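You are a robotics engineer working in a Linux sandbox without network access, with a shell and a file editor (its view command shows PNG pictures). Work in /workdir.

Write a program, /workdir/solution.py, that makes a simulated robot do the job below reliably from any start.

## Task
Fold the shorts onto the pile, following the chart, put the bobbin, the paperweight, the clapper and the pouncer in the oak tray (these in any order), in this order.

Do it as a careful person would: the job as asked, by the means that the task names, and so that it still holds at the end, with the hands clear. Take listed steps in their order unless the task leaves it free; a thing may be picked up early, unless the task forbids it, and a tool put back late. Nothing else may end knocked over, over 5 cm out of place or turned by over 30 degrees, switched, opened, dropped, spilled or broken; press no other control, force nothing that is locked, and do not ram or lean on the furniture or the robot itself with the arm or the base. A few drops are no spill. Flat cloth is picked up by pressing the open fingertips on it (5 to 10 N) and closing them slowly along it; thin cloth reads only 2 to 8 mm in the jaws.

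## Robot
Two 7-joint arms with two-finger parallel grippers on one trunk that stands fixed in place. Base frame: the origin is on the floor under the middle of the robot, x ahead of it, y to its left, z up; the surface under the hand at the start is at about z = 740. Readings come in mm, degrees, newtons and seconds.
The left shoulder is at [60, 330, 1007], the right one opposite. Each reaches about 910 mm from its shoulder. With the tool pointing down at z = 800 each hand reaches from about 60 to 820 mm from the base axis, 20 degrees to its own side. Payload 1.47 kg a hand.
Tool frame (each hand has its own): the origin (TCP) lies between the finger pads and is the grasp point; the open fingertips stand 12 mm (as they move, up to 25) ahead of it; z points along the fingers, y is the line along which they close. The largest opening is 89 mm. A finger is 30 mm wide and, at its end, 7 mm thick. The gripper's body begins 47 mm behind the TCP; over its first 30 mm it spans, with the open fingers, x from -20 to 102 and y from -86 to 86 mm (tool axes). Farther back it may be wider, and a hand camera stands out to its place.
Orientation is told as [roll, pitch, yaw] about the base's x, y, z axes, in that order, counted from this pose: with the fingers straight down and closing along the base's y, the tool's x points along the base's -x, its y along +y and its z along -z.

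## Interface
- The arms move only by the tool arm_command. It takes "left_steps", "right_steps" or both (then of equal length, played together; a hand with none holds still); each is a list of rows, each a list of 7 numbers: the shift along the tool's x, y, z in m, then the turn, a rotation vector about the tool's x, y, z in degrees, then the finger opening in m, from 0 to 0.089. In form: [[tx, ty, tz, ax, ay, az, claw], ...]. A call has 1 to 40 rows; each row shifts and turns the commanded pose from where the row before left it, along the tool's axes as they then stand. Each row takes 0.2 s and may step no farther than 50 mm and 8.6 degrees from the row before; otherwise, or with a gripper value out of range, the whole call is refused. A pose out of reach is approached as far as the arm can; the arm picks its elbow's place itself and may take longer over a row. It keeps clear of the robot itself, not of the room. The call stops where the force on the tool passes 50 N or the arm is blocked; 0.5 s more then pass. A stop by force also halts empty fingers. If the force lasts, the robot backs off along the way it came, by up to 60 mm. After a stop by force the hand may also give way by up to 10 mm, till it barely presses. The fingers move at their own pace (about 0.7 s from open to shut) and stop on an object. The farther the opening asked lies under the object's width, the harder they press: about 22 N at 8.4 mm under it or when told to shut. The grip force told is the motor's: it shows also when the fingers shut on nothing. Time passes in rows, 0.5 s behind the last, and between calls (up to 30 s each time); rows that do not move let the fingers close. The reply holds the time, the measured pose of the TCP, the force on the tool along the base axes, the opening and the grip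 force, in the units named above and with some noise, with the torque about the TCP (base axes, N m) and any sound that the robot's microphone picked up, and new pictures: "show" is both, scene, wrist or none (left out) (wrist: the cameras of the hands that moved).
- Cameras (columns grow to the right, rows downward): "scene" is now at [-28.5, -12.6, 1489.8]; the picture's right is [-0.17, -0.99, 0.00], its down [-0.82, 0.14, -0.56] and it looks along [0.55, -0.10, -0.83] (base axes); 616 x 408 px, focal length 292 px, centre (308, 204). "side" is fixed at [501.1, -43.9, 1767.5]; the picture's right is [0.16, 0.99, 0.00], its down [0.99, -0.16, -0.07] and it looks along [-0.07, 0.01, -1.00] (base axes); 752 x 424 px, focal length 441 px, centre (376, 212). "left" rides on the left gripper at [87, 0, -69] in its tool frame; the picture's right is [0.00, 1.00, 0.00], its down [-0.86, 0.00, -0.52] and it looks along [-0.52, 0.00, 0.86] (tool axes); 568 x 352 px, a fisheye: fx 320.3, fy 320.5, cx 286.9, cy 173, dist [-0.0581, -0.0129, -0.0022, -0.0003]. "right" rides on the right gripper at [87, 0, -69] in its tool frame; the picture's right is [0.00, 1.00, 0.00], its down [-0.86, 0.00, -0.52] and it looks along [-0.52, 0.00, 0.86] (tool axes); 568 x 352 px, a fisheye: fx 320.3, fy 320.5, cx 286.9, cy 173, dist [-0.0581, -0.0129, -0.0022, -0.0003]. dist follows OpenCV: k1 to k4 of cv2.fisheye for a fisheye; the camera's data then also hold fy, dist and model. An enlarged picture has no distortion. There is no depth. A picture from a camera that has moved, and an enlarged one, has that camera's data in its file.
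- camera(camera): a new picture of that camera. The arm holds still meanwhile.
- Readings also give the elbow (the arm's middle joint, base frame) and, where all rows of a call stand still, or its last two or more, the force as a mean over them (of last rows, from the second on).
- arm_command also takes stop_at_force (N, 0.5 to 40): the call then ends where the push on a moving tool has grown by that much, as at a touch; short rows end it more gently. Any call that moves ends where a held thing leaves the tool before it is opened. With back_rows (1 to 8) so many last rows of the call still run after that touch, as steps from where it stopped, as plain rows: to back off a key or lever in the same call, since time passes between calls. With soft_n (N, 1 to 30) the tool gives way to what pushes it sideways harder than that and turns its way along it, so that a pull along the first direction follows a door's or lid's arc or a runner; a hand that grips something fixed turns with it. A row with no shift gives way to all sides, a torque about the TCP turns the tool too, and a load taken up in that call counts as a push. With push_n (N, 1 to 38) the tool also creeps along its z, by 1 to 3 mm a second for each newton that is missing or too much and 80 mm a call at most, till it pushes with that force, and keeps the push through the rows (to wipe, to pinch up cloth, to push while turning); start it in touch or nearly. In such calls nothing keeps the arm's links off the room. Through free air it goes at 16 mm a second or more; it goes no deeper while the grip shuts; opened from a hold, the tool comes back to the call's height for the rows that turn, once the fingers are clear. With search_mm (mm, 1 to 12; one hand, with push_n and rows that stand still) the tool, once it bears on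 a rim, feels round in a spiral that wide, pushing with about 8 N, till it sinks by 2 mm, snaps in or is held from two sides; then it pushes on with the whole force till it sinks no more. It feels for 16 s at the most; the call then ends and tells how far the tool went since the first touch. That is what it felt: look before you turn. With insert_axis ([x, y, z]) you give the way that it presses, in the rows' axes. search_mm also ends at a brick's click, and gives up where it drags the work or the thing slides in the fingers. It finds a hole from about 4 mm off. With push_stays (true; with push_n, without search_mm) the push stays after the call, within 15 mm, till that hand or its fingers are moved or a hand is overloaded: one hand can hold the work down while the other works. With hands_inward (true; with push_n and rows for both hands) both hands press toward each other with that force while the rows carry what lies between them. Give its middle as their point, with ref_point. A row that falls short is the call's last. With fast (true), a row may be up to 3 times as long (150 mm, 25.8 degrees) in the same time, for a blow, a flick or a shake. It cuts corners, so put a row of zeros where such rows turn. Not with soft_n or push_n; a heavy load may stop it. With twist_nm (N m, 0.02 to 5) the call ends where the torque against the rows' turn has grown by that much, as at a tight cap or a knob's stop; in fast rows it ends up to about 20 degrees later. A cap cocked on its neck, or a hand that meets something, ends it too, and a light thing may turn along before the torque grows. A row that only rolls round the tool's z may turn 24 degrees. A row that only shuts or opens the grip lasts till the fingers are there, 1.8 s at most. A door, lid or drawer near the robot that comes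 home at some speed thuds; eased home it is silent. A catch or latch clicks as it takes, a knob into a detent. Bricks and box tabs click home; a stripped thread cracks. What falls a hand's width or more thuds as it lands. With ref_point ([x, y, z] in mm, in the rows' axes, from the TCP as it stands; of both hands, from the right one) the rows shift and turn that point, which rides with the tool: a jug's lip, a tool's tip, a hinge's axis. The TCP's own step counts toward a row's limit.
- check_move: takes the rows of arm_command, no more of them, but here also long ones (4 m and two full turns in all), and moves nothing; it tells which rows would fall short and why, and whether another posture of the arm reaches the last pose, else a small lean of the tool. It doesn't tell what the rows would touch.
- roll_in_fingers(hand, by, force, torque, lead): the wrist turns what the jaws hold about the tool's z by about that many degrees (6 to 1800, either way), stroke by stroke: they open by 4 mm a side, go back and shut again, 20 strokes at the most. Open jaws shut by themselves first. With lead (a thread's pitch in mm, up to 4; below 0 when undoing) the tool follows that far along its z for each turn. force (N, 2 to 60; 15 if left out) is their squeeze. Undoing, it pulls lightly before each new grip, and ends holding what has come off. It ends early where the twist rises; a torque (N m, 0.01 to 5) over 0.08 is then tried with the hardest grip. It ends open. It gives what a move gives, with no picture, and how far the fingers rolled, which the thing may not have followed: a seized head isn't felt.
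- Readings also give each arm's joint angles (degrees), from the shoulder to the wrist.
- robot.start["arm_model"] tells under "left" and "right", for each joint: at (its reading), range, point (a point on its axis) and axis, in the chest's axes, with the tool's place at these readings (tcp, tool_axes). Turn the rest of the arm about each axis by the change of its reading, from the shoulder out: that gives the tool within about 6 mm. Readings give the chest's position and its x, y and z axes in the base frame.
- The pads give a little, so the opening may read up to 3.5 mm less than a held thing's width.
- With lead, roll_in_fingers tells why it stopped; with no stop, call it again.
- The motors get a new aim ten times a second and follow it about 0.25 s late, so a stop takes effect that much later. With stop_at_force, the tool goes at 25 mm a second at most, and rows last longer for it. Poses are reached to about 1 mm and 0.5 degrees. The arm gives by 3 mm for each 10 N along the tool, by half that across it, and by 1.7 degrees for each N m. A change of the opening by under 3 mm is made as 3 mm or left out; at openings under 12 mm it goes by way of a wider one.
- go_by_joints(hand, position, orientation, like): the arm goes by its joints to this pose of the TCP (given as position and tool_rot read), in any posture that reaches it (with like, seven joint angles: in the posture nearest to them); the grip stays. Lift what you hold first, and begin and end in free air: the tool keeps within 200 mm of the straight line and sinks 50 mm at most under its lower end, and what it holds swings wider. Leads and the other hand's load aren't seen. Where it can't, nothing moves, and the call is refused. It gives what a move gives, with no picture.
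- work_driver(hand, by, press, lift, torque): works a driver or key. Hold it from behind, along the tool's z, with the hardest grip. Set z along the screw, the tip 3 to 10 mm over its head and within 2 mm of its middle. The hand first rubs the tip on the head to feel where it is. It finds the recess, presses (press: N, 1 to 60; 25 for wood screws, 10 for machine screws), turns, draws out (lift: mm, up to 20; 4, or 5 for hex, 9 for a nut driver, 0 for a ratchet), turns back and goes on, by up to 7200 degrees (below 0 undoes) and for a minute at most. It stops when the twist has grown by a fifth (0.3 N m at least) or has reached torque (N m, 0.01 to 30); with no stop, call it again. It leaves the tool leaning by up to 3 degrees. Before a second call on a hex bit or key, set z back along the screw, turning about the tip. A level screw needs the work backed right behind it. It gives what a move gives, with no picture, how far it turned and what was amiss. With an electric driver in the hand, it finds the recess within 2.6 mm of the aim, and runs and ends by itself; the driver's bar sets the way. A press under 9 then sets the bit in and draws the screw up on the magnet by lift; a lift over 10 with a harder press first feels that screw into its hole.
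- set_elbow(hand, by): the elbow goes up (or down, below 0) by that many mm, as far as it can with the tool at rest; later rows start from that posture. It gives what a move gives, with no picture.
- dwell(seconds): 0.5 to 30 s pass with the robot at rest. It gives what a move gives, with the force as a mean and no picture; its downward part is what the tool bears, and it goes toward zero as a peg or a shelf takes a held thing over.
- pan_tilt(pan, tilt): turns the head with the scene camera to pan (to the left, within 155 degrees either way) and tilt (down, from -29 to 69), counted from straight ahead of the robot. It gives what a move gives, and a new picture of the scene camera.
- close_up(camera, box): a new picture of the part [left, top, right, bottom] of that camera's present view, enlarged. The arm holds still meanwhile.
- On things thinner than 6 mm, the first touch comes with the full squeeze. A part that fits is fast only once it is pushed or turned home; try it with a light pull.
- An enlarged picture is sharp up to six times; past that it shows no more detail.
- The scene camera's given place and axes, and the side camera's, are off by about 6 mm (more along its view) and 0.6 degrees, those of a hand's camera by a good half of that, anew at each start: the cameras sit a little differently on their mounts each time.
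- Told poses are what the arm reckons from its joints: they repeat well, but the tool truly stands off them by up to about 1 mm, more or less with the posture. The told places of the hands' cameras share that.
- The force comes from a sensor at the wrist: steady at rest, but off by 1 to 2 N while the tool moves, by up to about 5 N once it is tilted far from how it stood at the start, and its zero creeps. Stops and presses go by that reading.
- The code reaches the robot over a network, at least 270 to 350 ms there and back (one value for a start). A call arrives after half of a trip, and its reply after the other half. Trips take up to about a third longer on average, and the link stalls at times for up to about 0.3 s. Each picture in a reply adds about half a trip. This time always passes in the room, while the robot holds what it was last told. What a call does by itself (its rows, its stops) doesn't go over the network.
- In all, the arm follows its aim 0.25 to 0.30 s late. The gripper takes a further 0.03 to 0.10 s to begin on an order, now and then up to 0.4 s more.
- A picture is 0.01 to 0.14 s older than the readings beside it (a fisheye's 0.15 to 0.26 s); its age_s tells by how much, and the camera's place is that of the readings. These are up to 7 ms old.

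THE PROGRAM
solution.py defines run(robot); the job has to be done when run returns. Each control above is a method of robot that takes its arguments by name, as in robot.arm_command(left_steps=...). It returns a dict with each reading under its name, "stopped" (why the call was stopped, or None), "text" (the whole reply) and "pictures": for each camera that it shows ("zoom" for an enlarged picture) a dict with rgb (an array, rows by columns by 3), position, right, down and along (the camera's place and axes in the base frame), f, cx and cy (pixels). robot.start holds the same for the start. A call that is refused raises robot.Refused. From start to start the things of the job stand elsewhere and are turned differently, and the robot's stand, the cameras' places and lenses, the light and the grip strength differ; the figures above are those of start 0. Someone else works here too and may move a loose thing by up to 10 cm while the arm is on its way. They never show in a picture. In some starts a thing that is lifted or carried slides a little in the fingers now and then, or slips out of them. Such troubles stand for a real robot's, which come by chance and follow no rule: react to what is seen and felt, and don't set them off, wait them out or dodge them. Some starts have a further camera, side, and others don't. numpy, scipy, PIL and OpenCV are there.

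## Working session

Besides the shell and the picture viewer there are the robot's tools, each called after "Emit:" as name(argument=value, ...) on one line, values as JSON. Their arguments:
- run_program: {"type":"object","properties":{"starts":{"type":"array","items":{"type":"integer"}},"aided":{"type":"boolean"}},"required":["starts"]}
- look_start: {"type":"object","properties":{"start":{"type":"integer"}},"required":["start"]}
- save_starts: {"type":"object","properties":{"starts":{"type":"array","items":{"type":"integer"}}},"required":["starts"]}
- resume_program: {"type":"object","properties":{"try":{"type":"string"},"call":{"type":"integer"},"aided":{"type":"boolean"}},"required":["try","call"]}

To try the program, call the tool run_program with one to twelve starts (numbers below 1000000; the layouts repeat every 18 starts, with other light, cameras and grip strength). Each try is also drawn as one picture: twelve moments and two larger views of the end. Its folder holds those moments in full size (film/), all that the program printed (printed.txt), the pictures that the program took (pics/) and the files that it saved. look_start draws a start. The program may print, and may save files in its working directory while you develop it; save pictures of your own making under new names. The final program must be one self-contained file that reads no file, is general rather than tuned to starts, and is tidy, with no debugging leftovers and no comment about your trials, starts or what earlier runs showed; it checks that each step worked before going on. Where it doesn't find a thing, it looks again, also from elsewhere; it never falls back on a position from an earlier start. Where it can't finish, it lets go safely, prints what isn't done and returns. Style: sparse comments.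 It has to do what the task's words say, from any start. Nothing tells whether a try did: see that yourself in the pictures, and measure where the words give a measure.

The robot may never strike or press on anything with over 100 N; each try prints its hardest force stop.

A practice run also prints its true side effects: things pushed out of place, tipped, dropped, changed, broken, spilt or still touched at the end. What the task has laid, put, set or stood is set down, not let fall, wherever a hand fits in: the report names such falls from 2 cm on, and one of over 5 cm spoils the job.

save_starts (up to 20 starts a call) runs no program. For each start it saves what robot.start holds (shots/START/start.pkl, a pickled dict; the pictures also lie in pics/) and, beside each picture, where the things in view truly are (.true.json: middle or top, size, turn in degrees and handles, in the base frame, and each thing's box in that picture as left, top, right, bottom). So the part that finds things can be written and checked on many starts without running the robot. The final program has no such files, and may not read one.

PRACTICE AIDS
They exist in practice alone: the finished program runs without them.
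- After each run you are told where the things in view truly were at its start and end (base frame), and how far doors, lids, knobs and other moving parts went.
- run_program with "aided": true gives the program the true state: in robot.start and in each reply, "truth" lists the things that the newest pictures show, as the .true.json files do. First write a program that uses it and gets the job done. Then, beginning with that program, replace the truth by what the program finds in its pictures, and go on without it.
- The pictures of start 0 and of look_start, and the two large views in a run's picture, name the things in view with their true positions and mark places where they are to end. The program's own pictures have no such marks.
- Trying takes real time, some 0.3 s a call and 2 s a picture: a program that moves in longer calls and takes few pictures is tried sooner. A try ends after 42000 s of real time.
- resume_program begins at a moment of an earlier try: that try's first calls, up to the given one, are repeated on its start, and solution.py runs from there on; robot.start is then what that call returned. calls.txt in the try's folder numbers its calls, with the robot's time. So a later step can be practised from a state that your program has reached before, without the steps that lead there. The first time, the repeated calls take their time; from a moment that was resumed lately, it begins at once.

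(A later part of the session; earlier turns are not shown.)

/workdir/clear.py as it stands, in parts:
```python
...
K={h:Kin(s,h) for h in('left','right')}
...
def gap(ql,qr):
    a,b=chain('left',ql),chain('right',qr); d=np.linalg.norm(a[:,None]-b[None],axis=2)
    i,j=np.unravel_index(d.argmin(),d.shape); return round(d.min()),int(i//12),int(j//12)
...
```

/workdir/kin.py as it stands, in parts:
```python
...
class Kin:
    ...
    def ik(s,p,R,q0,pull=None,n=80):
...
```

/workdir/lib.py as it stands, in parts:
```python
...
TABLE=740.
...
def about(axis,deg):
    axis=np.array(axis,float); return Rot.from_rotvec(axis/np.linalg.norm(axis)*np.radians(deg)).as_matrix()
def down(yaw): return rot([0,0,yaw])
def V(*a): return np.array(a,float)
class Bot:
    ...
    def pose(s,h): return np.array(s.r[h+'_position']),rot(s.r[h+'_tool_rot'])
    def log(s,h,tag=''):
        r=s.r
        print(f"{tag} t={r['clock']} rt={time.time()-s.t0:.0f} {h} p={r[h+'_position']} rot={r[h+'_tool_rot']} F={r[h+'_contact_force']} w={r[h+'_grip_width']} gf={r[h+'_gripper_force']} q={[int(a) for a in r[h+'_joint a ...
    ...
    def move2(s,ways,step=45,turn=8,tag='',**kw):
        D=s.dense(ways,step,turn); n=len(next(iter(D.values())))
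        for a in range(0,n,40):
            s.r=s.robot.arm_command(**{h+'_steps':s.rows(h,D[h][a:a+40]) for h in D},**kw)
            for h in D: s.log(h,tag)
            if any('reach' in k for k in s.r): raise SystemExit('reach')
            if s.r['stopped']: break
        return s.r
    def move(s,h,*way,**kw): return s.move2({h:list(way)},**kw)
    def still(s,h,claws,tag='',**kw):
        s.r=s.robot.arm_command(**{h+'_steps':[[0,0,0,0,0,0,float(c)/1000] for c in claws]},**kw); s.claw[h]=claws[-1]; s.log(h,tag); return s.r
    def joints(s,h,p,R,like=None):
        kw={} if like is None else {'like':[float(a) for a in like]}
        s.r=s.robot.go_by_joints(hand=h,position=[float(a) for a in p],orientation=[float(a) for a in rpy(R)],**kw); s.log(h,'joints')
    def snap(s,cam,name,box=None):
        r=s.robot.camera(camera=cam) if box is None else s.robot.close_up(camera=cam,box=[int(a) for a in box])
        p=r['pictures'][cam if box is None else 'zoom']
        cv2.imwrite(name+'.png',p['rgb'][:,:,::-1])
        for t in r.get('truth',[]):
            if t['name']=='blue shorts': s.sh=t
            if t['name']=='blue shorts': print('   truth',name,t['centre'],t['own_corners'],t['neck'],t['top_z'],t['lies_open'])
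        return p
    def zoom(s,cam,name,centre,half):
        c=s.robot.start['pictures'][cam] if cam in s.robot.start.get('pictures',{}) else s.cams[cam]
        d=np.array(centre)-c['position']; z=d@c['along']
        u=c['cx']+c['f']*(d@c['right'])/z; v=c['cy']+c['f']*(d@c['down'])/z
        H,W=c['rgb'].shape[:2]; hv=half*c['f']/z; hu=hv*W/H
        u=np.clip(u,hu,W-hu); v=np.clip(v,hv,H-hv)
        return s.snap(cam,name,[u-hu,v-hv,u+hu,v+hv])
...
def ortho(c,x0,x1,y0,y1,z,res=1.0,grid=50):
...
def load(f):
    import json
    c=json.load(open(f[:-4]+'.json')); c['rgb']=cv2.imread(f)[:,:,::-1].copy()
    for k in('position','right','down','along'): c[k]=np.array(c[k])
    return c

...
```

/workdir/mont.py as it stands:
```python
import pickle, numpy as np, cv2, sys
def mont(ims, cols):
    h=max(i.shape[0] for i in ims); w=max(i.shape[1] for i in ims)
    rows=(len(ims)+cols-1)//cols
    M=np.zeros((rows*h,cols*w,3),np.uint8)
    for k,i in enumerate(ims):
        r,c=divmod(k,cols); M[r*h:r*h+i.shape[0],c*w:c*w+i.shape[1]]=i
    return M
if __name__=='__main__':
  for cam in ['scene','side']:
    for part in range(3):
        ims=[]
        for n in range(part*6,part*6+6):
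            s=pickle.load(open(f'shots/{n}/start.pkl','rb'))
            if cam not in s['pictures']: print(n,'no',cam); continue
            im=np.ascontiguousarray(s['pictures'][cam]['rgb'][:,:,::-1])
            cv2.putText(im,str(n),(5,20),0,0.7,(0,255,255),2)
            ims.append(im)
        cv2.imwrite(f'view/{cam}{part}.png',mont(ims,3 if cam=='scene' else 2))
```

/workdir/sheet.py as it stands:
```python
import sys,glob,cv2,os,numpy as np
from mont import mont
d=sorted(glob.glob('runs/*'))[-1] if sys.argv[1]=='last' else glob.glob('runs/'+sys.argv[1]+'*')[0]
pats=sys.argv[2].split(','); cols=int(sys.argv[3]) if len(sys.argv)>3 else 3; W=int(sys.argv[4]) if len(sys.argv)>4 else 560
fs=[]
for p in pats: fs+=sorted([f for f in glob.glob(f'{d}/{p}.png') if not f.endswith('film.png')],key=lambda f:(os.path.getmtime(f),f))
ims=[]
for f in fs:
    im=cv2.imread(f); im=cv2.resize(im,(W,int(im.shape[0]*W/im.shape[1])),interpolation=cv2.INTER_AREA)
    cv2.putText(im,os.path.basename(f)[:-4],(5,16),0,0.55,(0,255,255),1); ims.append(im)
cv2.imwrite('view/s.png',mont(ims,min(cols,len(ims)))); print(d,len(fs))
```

View /workdir/view/s.png

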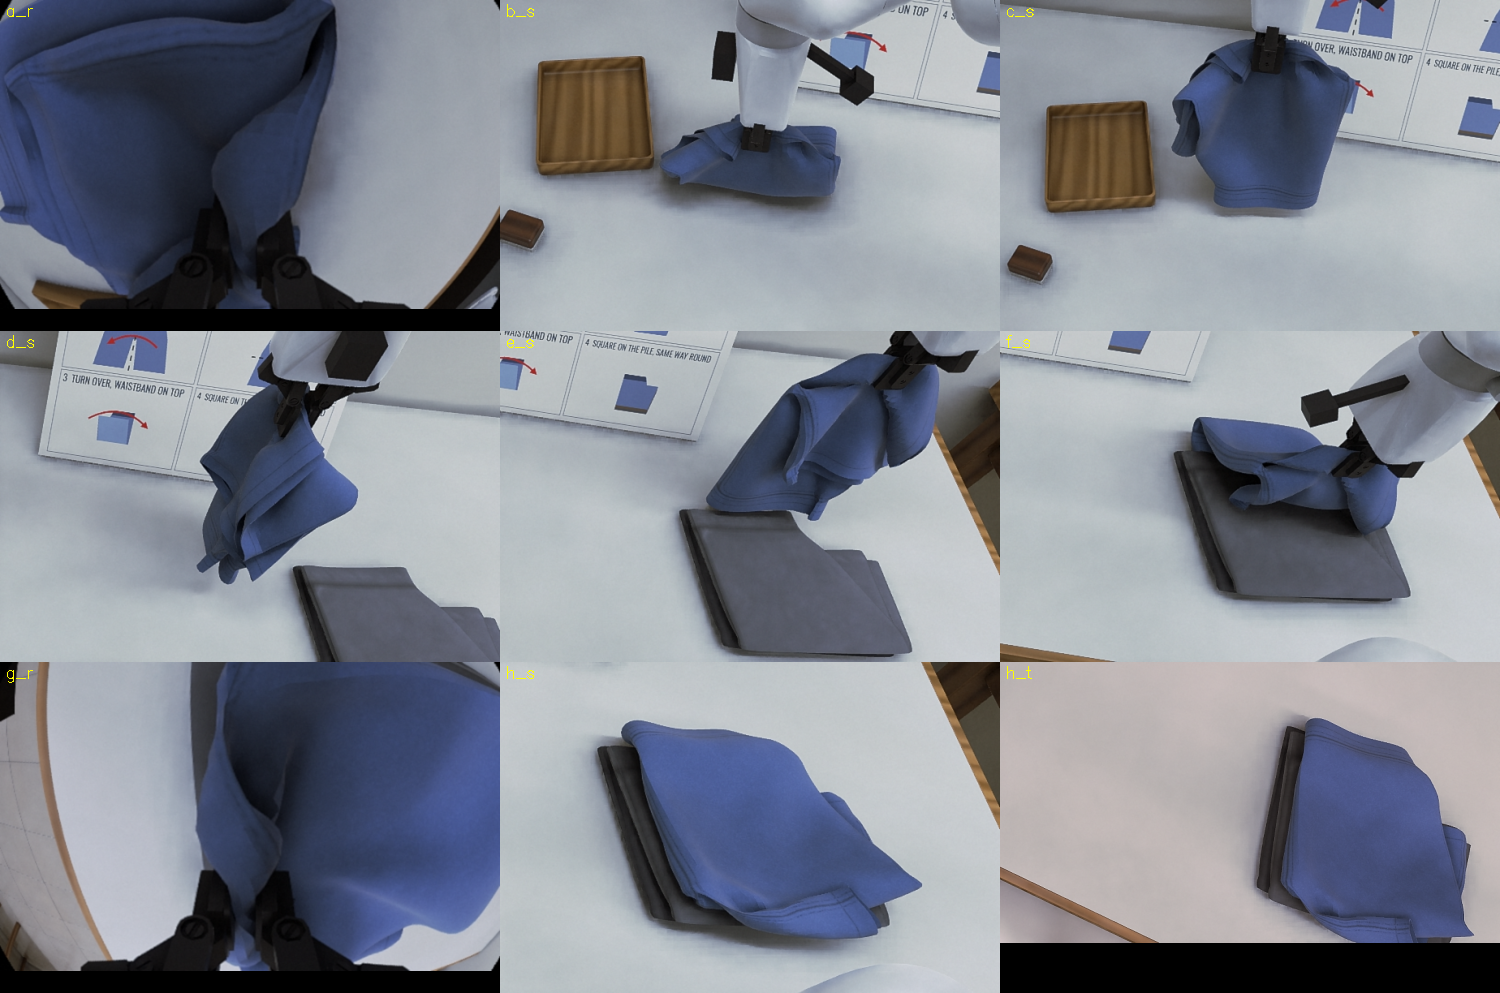

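```bash
cd /workdir; cat > reach2.py <<'E'
from clear import *
k=K['left']
for yaw,t in((180,0),(180,15),(165,20),(165,30),(155,20),(155,25),(155,30),(150,25)):
    R=down(yaw)@about([0,1,0],-t)
    out=[]
    for x0,yc in((403,-250),(353,-250),(303,-300),(303,-250),(253,-250),(303,-200)):
        q,e=k.ik(V(x0+20,0,768),R,[40,40,0,90,0,50,20]); y=0
        while y>yc-260:
            q2,e=k.ik(V(x0+20,y-5,768),R,q,pull=np.array([70,70,0,40,0,50,40.]))
            if e>1 or q2[3]<30: break
            q=q2;y-=5
        qr,e=K['right'].ik(V(x0+340,yc-140,768),about([0,-1,0],10)@down(-15),[-30,55,35,80,-35,50,-150])
        out.append((y,y-(yc-240),gap(q,qr)[0]))
    print(yaw,t,R[:,2].round(2),out)
E
python3 reach2.py
```

```text
180 0 [ 0.  0. -1.] [(-295, 195, 198), (-320, 170, 200), (-340, 200, 218), (-340, 150, 201), (-360, 130, 184), (-340, 100, 185)]
180 15 [-0.3  0.  -1. ] [(-250, 240, 221), (-285, 205, 207), (-315, 225, 218), (-315, 175, 194), (-335, 155, 187), (-315, 125, 173)]
165 20 [-0.3  0.1 -0.9] [(-215, 275, 235), (-250, 240, 217), (-280, 260, 228), (-280, 210, 201), (-305, 185, 187), (-280, 160, 175)]
165 30 [-0.5  0.1 -0.9] [(-165, 325, 268), (-210, 280, 238), (-245, 295, 246), (-245, 245, 214), (-275, 215, 193), (-245, 195, 183)]
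155 20 [-0.3  0.1 -0.9] [(-200, 290, 239), (-240, 250, 217), (-270, 270, 228), (-270, 220, 201), (-290, 200, 190), (-270, 170, 174)]
155 25 [-0.4  0.2 -0.9] [(-175, 315, 253), (-215, 275, 228), (-245, 295, 240), (-245, 245, 210), (-275, 215, 189), (-245, 195, 181)]
155 30 [-0.5  0.2 -0.9] [(-150, 340, 267), (-190, 300, 241), (-225, 315, 249), (-225, 265, 217), (-255, 235, 195), (-225, 215, 185)]
150 25 [-0.4  0.2 -0.9] [(-170, 320, 252), (-210, 280, 228), (-240, 300, 239), (-240, 250, 209), (-265, 225, 192), (-240, 200, 179)]
```

```bash
cd /workdir; sed -i 's/about(\[0,1,0\],-t)/about([0,1,0],t)/' reach2.py; python3 reach2.py
```

```text
180 0 [ 0.  0. -1.] [(-295, 195, 198), (-320, 170, 200), (-340, 200, 218), (-340, 150, 201), (-360, 130, 184), (-340, 100, 185)]
180 15 [ 0.3 -0.  -1. ] [(-325, 165, 199), (-345, 145, 207), (-365, 175, 174), (-365, 125, 172), (-375, 115, 134), (-365, 75, 169)]
165 20 [ 0.3 -0.1 -0.9] [(-355, 135, 200), (-375, 115, 200), (-390, 150, 167), (-390, 100, 165), (-400, 90, 126), (-390, 50, 163)]
165 30 [ 0.5 -0.1 -0.9] [(-375, 115, 213), (-395, 95, 184), (-405, 135, 145), (-405, 85, 145), (-415, 75, 99), (-405, 35, 145)]
155 20 [ 0.3 -0.1 -0.9] [(-365, 125, 198), (-385, 105, 207), (-400, 140, 174), (-400, 90, 172), (-410, 80, 133), (-400, 40, 170)]
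155 25 [ 0.4 -0.2 -0.9] [(-380, 110, 204), (-395, 95, 201), (-410, 130, 166), (-410, 80, 165), (-425, 65, 119), (-410, 30, 164)]
155 30 [ 0.5 -0.2 -0.9] [(-390, 100, 211), (-410, 80, 195), (-420, 120, 155), (-420, 70, 155), (-430, 60, 108), (-420, 20, 155)]
150 25 [ 0.4 -0.2 -0.9] [(-385, 105, 202), (-405, 85, 204), (-420, 120, 169), (-420, 70, 169), (-430, 60, 124), (-420, 20, 167)]
```

```bash
cd /workdir; python3 -c "
from lib import *
from mont import mont
import pickle
ims=[]
for n in range(18):
    s=pickle.load(open(f'shots/{n}/start.pkl','rb'))
    a=ortho(s['pictures']['scene'],180,950,-900,500,755,3.0,grid=100)
    cv2.putText(a,str(n),(30,20),0,0.7,(0,255,255),2); ims.append(a)
cv2.imwrite('view/s.png',mont(ims,4))
"
```

```text
(no output)
```

View /workdir/view/s.png

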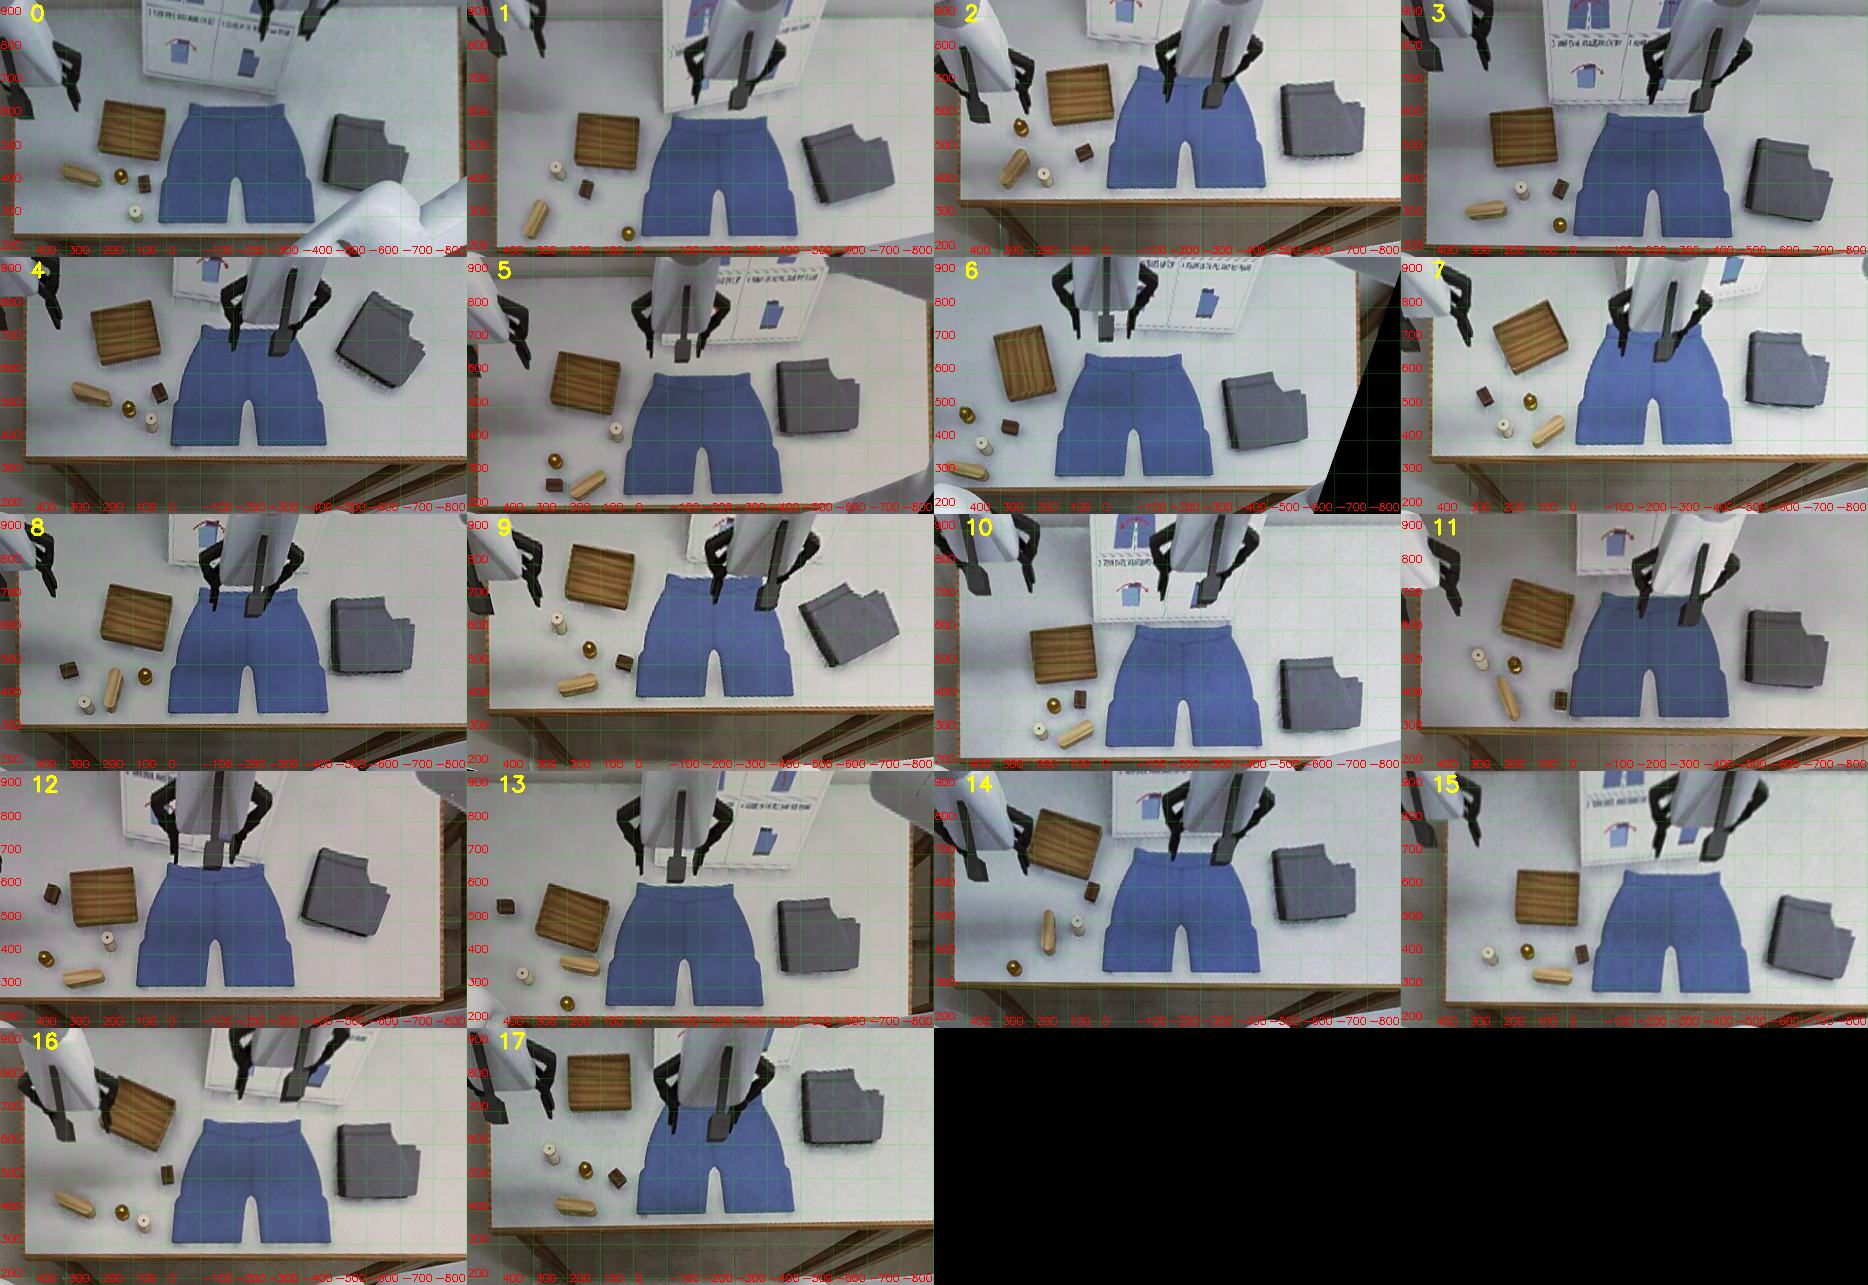

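```bash
cd /workdir; cat > lib2.py <<'E'
def lean(yaw,t): return down(yaw)@about([0,1,0],t)
def nib(R):
    """grip point in base axes from the TCP: the lower part of the fingertips"""
    return R@V(-np.clip(R[2,0]*30,-10,10),0,22)
def pinch2(b,grips,w=46,push=6,tag=''):
    pre={}
    for h,(p,o,R) in grips.items():
        c=V(*(np.array(p)+np.array(o)*w/2),0)-nib(R); c[2]=TABLE-R[2,2]*(26.5-14*(w/89)**3)+abs(R[2,0])*15; pre[h]=c
    b.move2({h:[(pre[h]+V(0,0,45),grips[h][2],w),(pre[h]+V(0,0,14),),(pre[h]+V(0,0,4),),(pre[h]+V(0,0,1),)] for h in grips},tag=tag+'down')
    rows={}
    for h,(p,o,R) in grips.items():
        ws=list(np.linspace(w,14,int(w/8)+1))+[0]
        rows[h+'_steps']=[[0,0,0,0,0,0,w/1000]]*2+[[*map(float,R.T@V(*o,0)*(c-a)/2000),0,0,0,float(c)/1000] for a,c in zip(ws,ws[1:])]+[[0,0,0,0,0,0,0]]
        b.claw[h]=0
    b.r=b.robot.arm_command(**rows,push_n=push)
    for h in grips: b.log(h,tag+'close')
    return {h:b.pose(h)[0]+nib(b.pose(h)[1]) for h in grips}
def at(p,R): return (np.array(p,float)-nib(R),R)
def letgo(b,outs,w=44,tag='rel'):
    P={h:b.pose(h)[0] for h in outs}
    b.move2({h:[(P[h]+V(0,0,2),None,w),(P[h]+V(0,0,5),),(P[h]+V(0,0,8),),(P[h]+o*8+V(0,0,16),),(P[h]+o*20+V(0,0,35),),(P[h]+o*20+V(0,0,80),)] for h,o in outs.items()},tag=tag)
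def spin(b,h,deg):
    n=int(np.ceil(abs(deg)/23)); b.r=b.robot.arm_command(**{h+'_steps':[[0,0,0,0,0,-deg/n,b.claw[h]/1000]]*n}); b.log(h,'spin')
def fold1(b,x0,yc,C):
    slide=max(0,-385-(yc-240))
    p=V(x0+50,yc-160,0); Rr=down(90)
    b.joints('right',p+V(0,0,830),Rr,like=[-20,0,0,120,0,50,70])
    b.move('right',(p+V(0,0,790),Rr,56),(p+V(0,0,770),),(p+V(0,0,764),))
    b.still('right',[56,56],push_n=3)
    q=b.pose('right')[0]; R2=down(82)
    b.move('right',(q+V(0,slide,0),R2),(q+V(0,slide,10),),(q+V(0,slide,100),),step=25,tag='slide')
    Rw=lean(-15,-10)
    spin(b,'right',-230)
    b.move('right',(V(x0+330,yc-140,860),Rw))
    b.zoom('scene','a0_s',C,260)
    H=np.array(b.sh['own_corners'][1][:2]); W=np.array(b.sh['own_corners'][2][:2])
    Rl=lean(155,25); o=Rl[:2,1]
    b.joints('left',V(H[0],H[1]+60,880),Rl,like=[70,70,-10,45,10,40,20])
    T=pinch2(b,{'left':(H+V(26,22),o,Rl),'right':(W+V(-18,22),(0,-1),Rw)},tag='f1 ')
    b.snap('left','a_l'); b.snap('right','a_r')
    tl,tr=T['left'],T['right']; xl=x0+24; xr=x0+346; rl,rr=218,125
    def L(v,h,yaw,t,roll): return at(V(xl,yc+v,740+h),about([-1,0,0],roll)@lean(yaw,t))
    def Rr(v,h): return at(V(xr,yc+v,740+h),Rw)
    K=[(at(tl+V(0,0,25),Rl),at(tr+V(0,0,6),Rw)),(L(-112,110,160,22,8),Rr(-115,18)),(L(-22,200,172,15,28),Rr(-22,108)),(L(32,202,185,12,30),Rr(30,108)),
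       (L(122,110,197,12,15),Rr(112,28)),(L(195,40,205,12,3),Rr(120,20)),(L(216,14,205,12,0),Rr(121,17))]
    b.move2({'left':[k[0] for k in K],'right':[k[1] for k in K]},step=35,tag='arc')
    b.snap('left','c_l'); b.snap('right','c_r')
    letgo(b,{'left':V(0,1,0),'right':V(0,1,0)})
    b.move2({'left':[(V(x0+10,yc+380,880),down(-90))],'right':[(V(x0+10,yc-120,880),down(-45))]},turn=8.5)
    spin(b,'right',-225)
    b.zoom('scene','d_s',C+V(0,110,0),200); b.zoom('side','d_t',C+V(0,110,0),220)
def fold2(b,x0,yc,C):
    T=pinch2(b,{'left':((x0+45,yc+212),(-1,0),down(-90)),'right':((x0+45,yc+56),(-1,0),down(90))},w=62,tag='f2 ')
    b.snap('left','e_l'); b.snap('right','e_r')
    path=[(50,18),(90,62),(138,108),(170,110),(215,72),(245,42),(254,33)]
    b.move2({h:[at(V(x0+u,T[h][1],740+z),b.pose(h)[1]) for u,z in path] for h in T},step=30,tag='f2')
    letgo(b,{'left':V(1,0,0),'right':V(1,0,0)},w=50)
    b.move2({'left':[(V(400,330,950),)],'right':[(V(x0+130,yc-100,880),)]})
    b.zoom('scene','f_s',C+V(70,110,0),170); b.zoom('side','f_t',C+V(70,110,0),170)
def carry(b,x0,yc,C,P,ang):
    t=pinch2(b,{'right':((x0+147+35,yc+112),(-1,0),down(90))},w=60,tag='f3 ')['right']
    b.snap('right','g_r')
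    R=down(90)
    b.move('right',at(t+V(5,0,25),R),at(t+V(30,-10,100),R),at(t+V(30,-20,200),R),at(t+V(20,-30,255),R),step=30)
    b.zoom('scene','h_s',C+V(0,90,130),200)
    a=np.radians(ang); U=V(np.cos(a),np.sin(a),0); W=V(-np.sin(a),np.cos(a),0)
    g=P+W*9; L=210
    def Q(a,h,t): return at(g+U*a+V(0,0,h),about(-W,t)@down(270+ang))
    b.move('right',at(V(520,-380,1005),down(180+ang/2)),Q(100,L+25,20),Q(165,L+25,40),step=30,turn=7)
    b.zoom('scene','i_s',P+V(50,0,100),200)
    b.move('right',Q(165,L-20,40),Q(120,L-25,35),Q(55,125,28),Q(30,118,25),step=30)
    b.zoom('scene','j_s',P+V(0,0,50),200)
    b.move('right',Q(-55,45,20),Q(-80,20,20),step=30)
    b.snap('right','k_r')
    letgo(b,{'right':-U},w=50)
    b.move('right',(P+V(-130,-60,230),down(220)))
    b.zoom('scene','l_s',P,170); b.zoom('side','l_t',P,170)
E
cat > e6.py <<'E'
def run(robot):
    b=Bot(robot)
    x0,yc=403,-250
    C=V(x0+182,yc,743)
    fold1(b,x0,yc,C); fold2(b,x0,yc,C)
E
cat lib.py lib2.py e6.py > solution.py
```

```text
(no output)
```

Emit:
run_program(starts=[2], aided=true)

```text
start 2: the program crashed; ended at 19 s after 8 calls; force stops 0; side effects: none; picture: runs/008_start2/film.png
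truly, at the start (base frame, mm): blue shorts middle [584.0, -250.0, 743.0], its own corners (two of the hem, then the upper outer ends) [[403.0, -10.0, 748.0], [403.0, -490.0, 748.0], [767.0, -397.0, 748.0], [766.0, -105.0, 752.0]], the middle of its top edge [767.0, -250.0, 742.0], 100% lying open; bobbin middle [426.0, 171.0, 760.0], turned 2.0 degrees; hem tray top [678.0, 69.0, 744.0], turned -83.0 degrees; paperweight middle [584.0, 249.0, 758.0], turned 89.0 degrees; clapper middle [453.0, 265.0, 756.0], turned 145.0 degrees; pouncer middle [501.0, 56.0, 753.0], turned 24.0 degrees; oak tray middle [678.0, 69.0, 752.0], turned -83.0 degrees
truly, at the end (base frame, mm): blue shorts middle [582.0, -230.0, 745.0], its own corners (two of the hem, then the upper outer ends) [[403.0, -9.0, 746.0], [384.0, -375.0, 744.0], [748.0, -398.0, 744.0], [766.0, -105.0, 751.0]], the middle of its top edge [767.0, -250.0, 742.0], 90% lying open; bobbin middle [426.0, 171.0, 760.0], turned 2.0 degrees; hem tray top [678.0, 69.0, 744.0], turned -83.0 degrees; paperweight middle [584.0, 249.0, 758.0], turned 89.0 degrees; clapper middle [453.0, 265.0, 756.0], turned 145.0 degrees; pouncer middle [501.0, 56.0, 753.0], turned 24.0 degrees; folding chart middle [939.0, -169.0, 873.0], turned -96.0 degrees; folded grey shorts middle [591.0, -665.0, 747.0], turned -89.0 degrees; folded grey shorts middle [594.0, -663.0, 763.0], turned -87.0 degrees; oak tray middle [678.0, 69.0, 752.0], turned -83.0 degrees
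joints t=5.2 rt=13 right p=[452.9, -410.1, 829.9] rot=[-0.1, 0.0, 90.0] F=[-0.2, 0.0, -0.1] w=88.9 gf=0.0 q=[0, 0, -10, 142, 0, 37, 78]  
 t=6.7 rt=23 right p=[453.6, -409.9, 764.6] rot=[0.1, -0.1, 90.0] F=[0.0, 0.0, 1.8] w=56.1 gf=0.1 q=[-1, 10, -9, 143, 4, 26, 75]  
 t=8.0 rt=44 right p=[453.5, -409.9, 764.5] rot=[0.1, 0.0, 90.0] F=[0.2, -0.1, 2.4] w=56.1 gf=0.5 q=[-1, 10, -9, 143, 4, 26, 75]  
slide t=11.0 rt=104 right p=[452.5, -305.1, 863.5] rot=[-0.1, 0.2, 82.3] F=[0.3, 0.0, -0.3] w=56.1 gf=0.1 q=[10, -5, -6, 141, -1, 43, 102]  
spin t=15.3 rt=122 right p=[452.3, -306.9, 864.4] rot=[0.0, 0.1, -47.7] F=[0.0, 0.2, -0.1] w=56.1 gf=0.0 q=[-105, -115, 61, 133, 91, 127, 175]  ['right hand out of reach, approached as far as the arm can: row 6 (row 6: joint 2, 7 at its end (1 is at the shoulder); short by 2.0 mm and 8.0 degrees)']
 t=18.3 rt=131 right p=[733.3, -389.4, 859.3] rot=[-0.2, -9.7, -15.2] F=[0.2, -0.3, 0.2] w=56.1 gf=0.1 q=[-141, -90, 76, 76, 97, 94, 158]  
   truth a0_s [582.0, -230.0, 745.0] [[403.0, -9.0, 746.0], [384.0, -375.0, 744.0], [748.0, -398.0, 744.0], [766.0, -105.0, 751.0]] [767.0, -250.0, 742.0] 781.0 0.9
Traceback (most recent call last):
  File "solution.py", line 209, in run
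    fold1(b,x0,yc,C); fold2(b,x0,yc,C)
    ~~~~~^^^^^^^^^^^
  File "solution.py", line 165, in fold1
    b.joints('left',V(H[0],H[1]+60,880),Rl,like=[70,70,-10,45,10,40,20])
    ~~~~~~~~^^^^^^^^^^^^^^^^^^^^^^^^^^^^^^^^^^^^^^^^^^^^^^^^^^^^^^^^^^^^
  File "solution.py", line 57, in joints
    s.r=s.robot.go_by_joints(hand=h,position=[float(a) for a in p],orientation=[float(a) for a in rpy(R)],**kw); s.log(h,'joints')
        ~~~~~~~~~~~~~~~~~~~~^^^^^^^^^^^^^^^^^^^^^^^^^^^^^^^^^^^^^^^^^^^^^^^^^^^^^^^^^^^^^^^^^^^^^^^^^^^^^^^^^^^
Refused: it found no way there; nothing moved
```

```bash
cd /workdir; python3 sheet.py last 'a0_s,?_*' 4 480; grep -E "close|slide|arc|truth (a0|d|c|a)_[sl]" $(ls -d runs/* | tail -1)/printed.txt | cut -c1-170; tail -3 $(ls -d runs/* | tail -1)/calls.txt
```

```text
runs/008_start2 1
slide t=11.0 rt=104 right p=[452.5, -305.1, 863.5] rot=[-0.1, 0.2, 82.3] F=[0.3, 0.0, -0.3] w=56.1 gf=0.1 q=[10, -5, -6, 141, -1, 43, 102]  
   truth a0_s [582.0, -230.0, 745.0] [[403.0, -9.0, 746.0], [384.0, -375.0, 744.0], [748.0, -398.0, 744.0], [766.0, -105.0, 751.0]] [767.0, -250.0, 742.0] 781.0 0.9
5 15.3 s arm_command
6 18.3 s arm_command
7 18.6 s close_up
```

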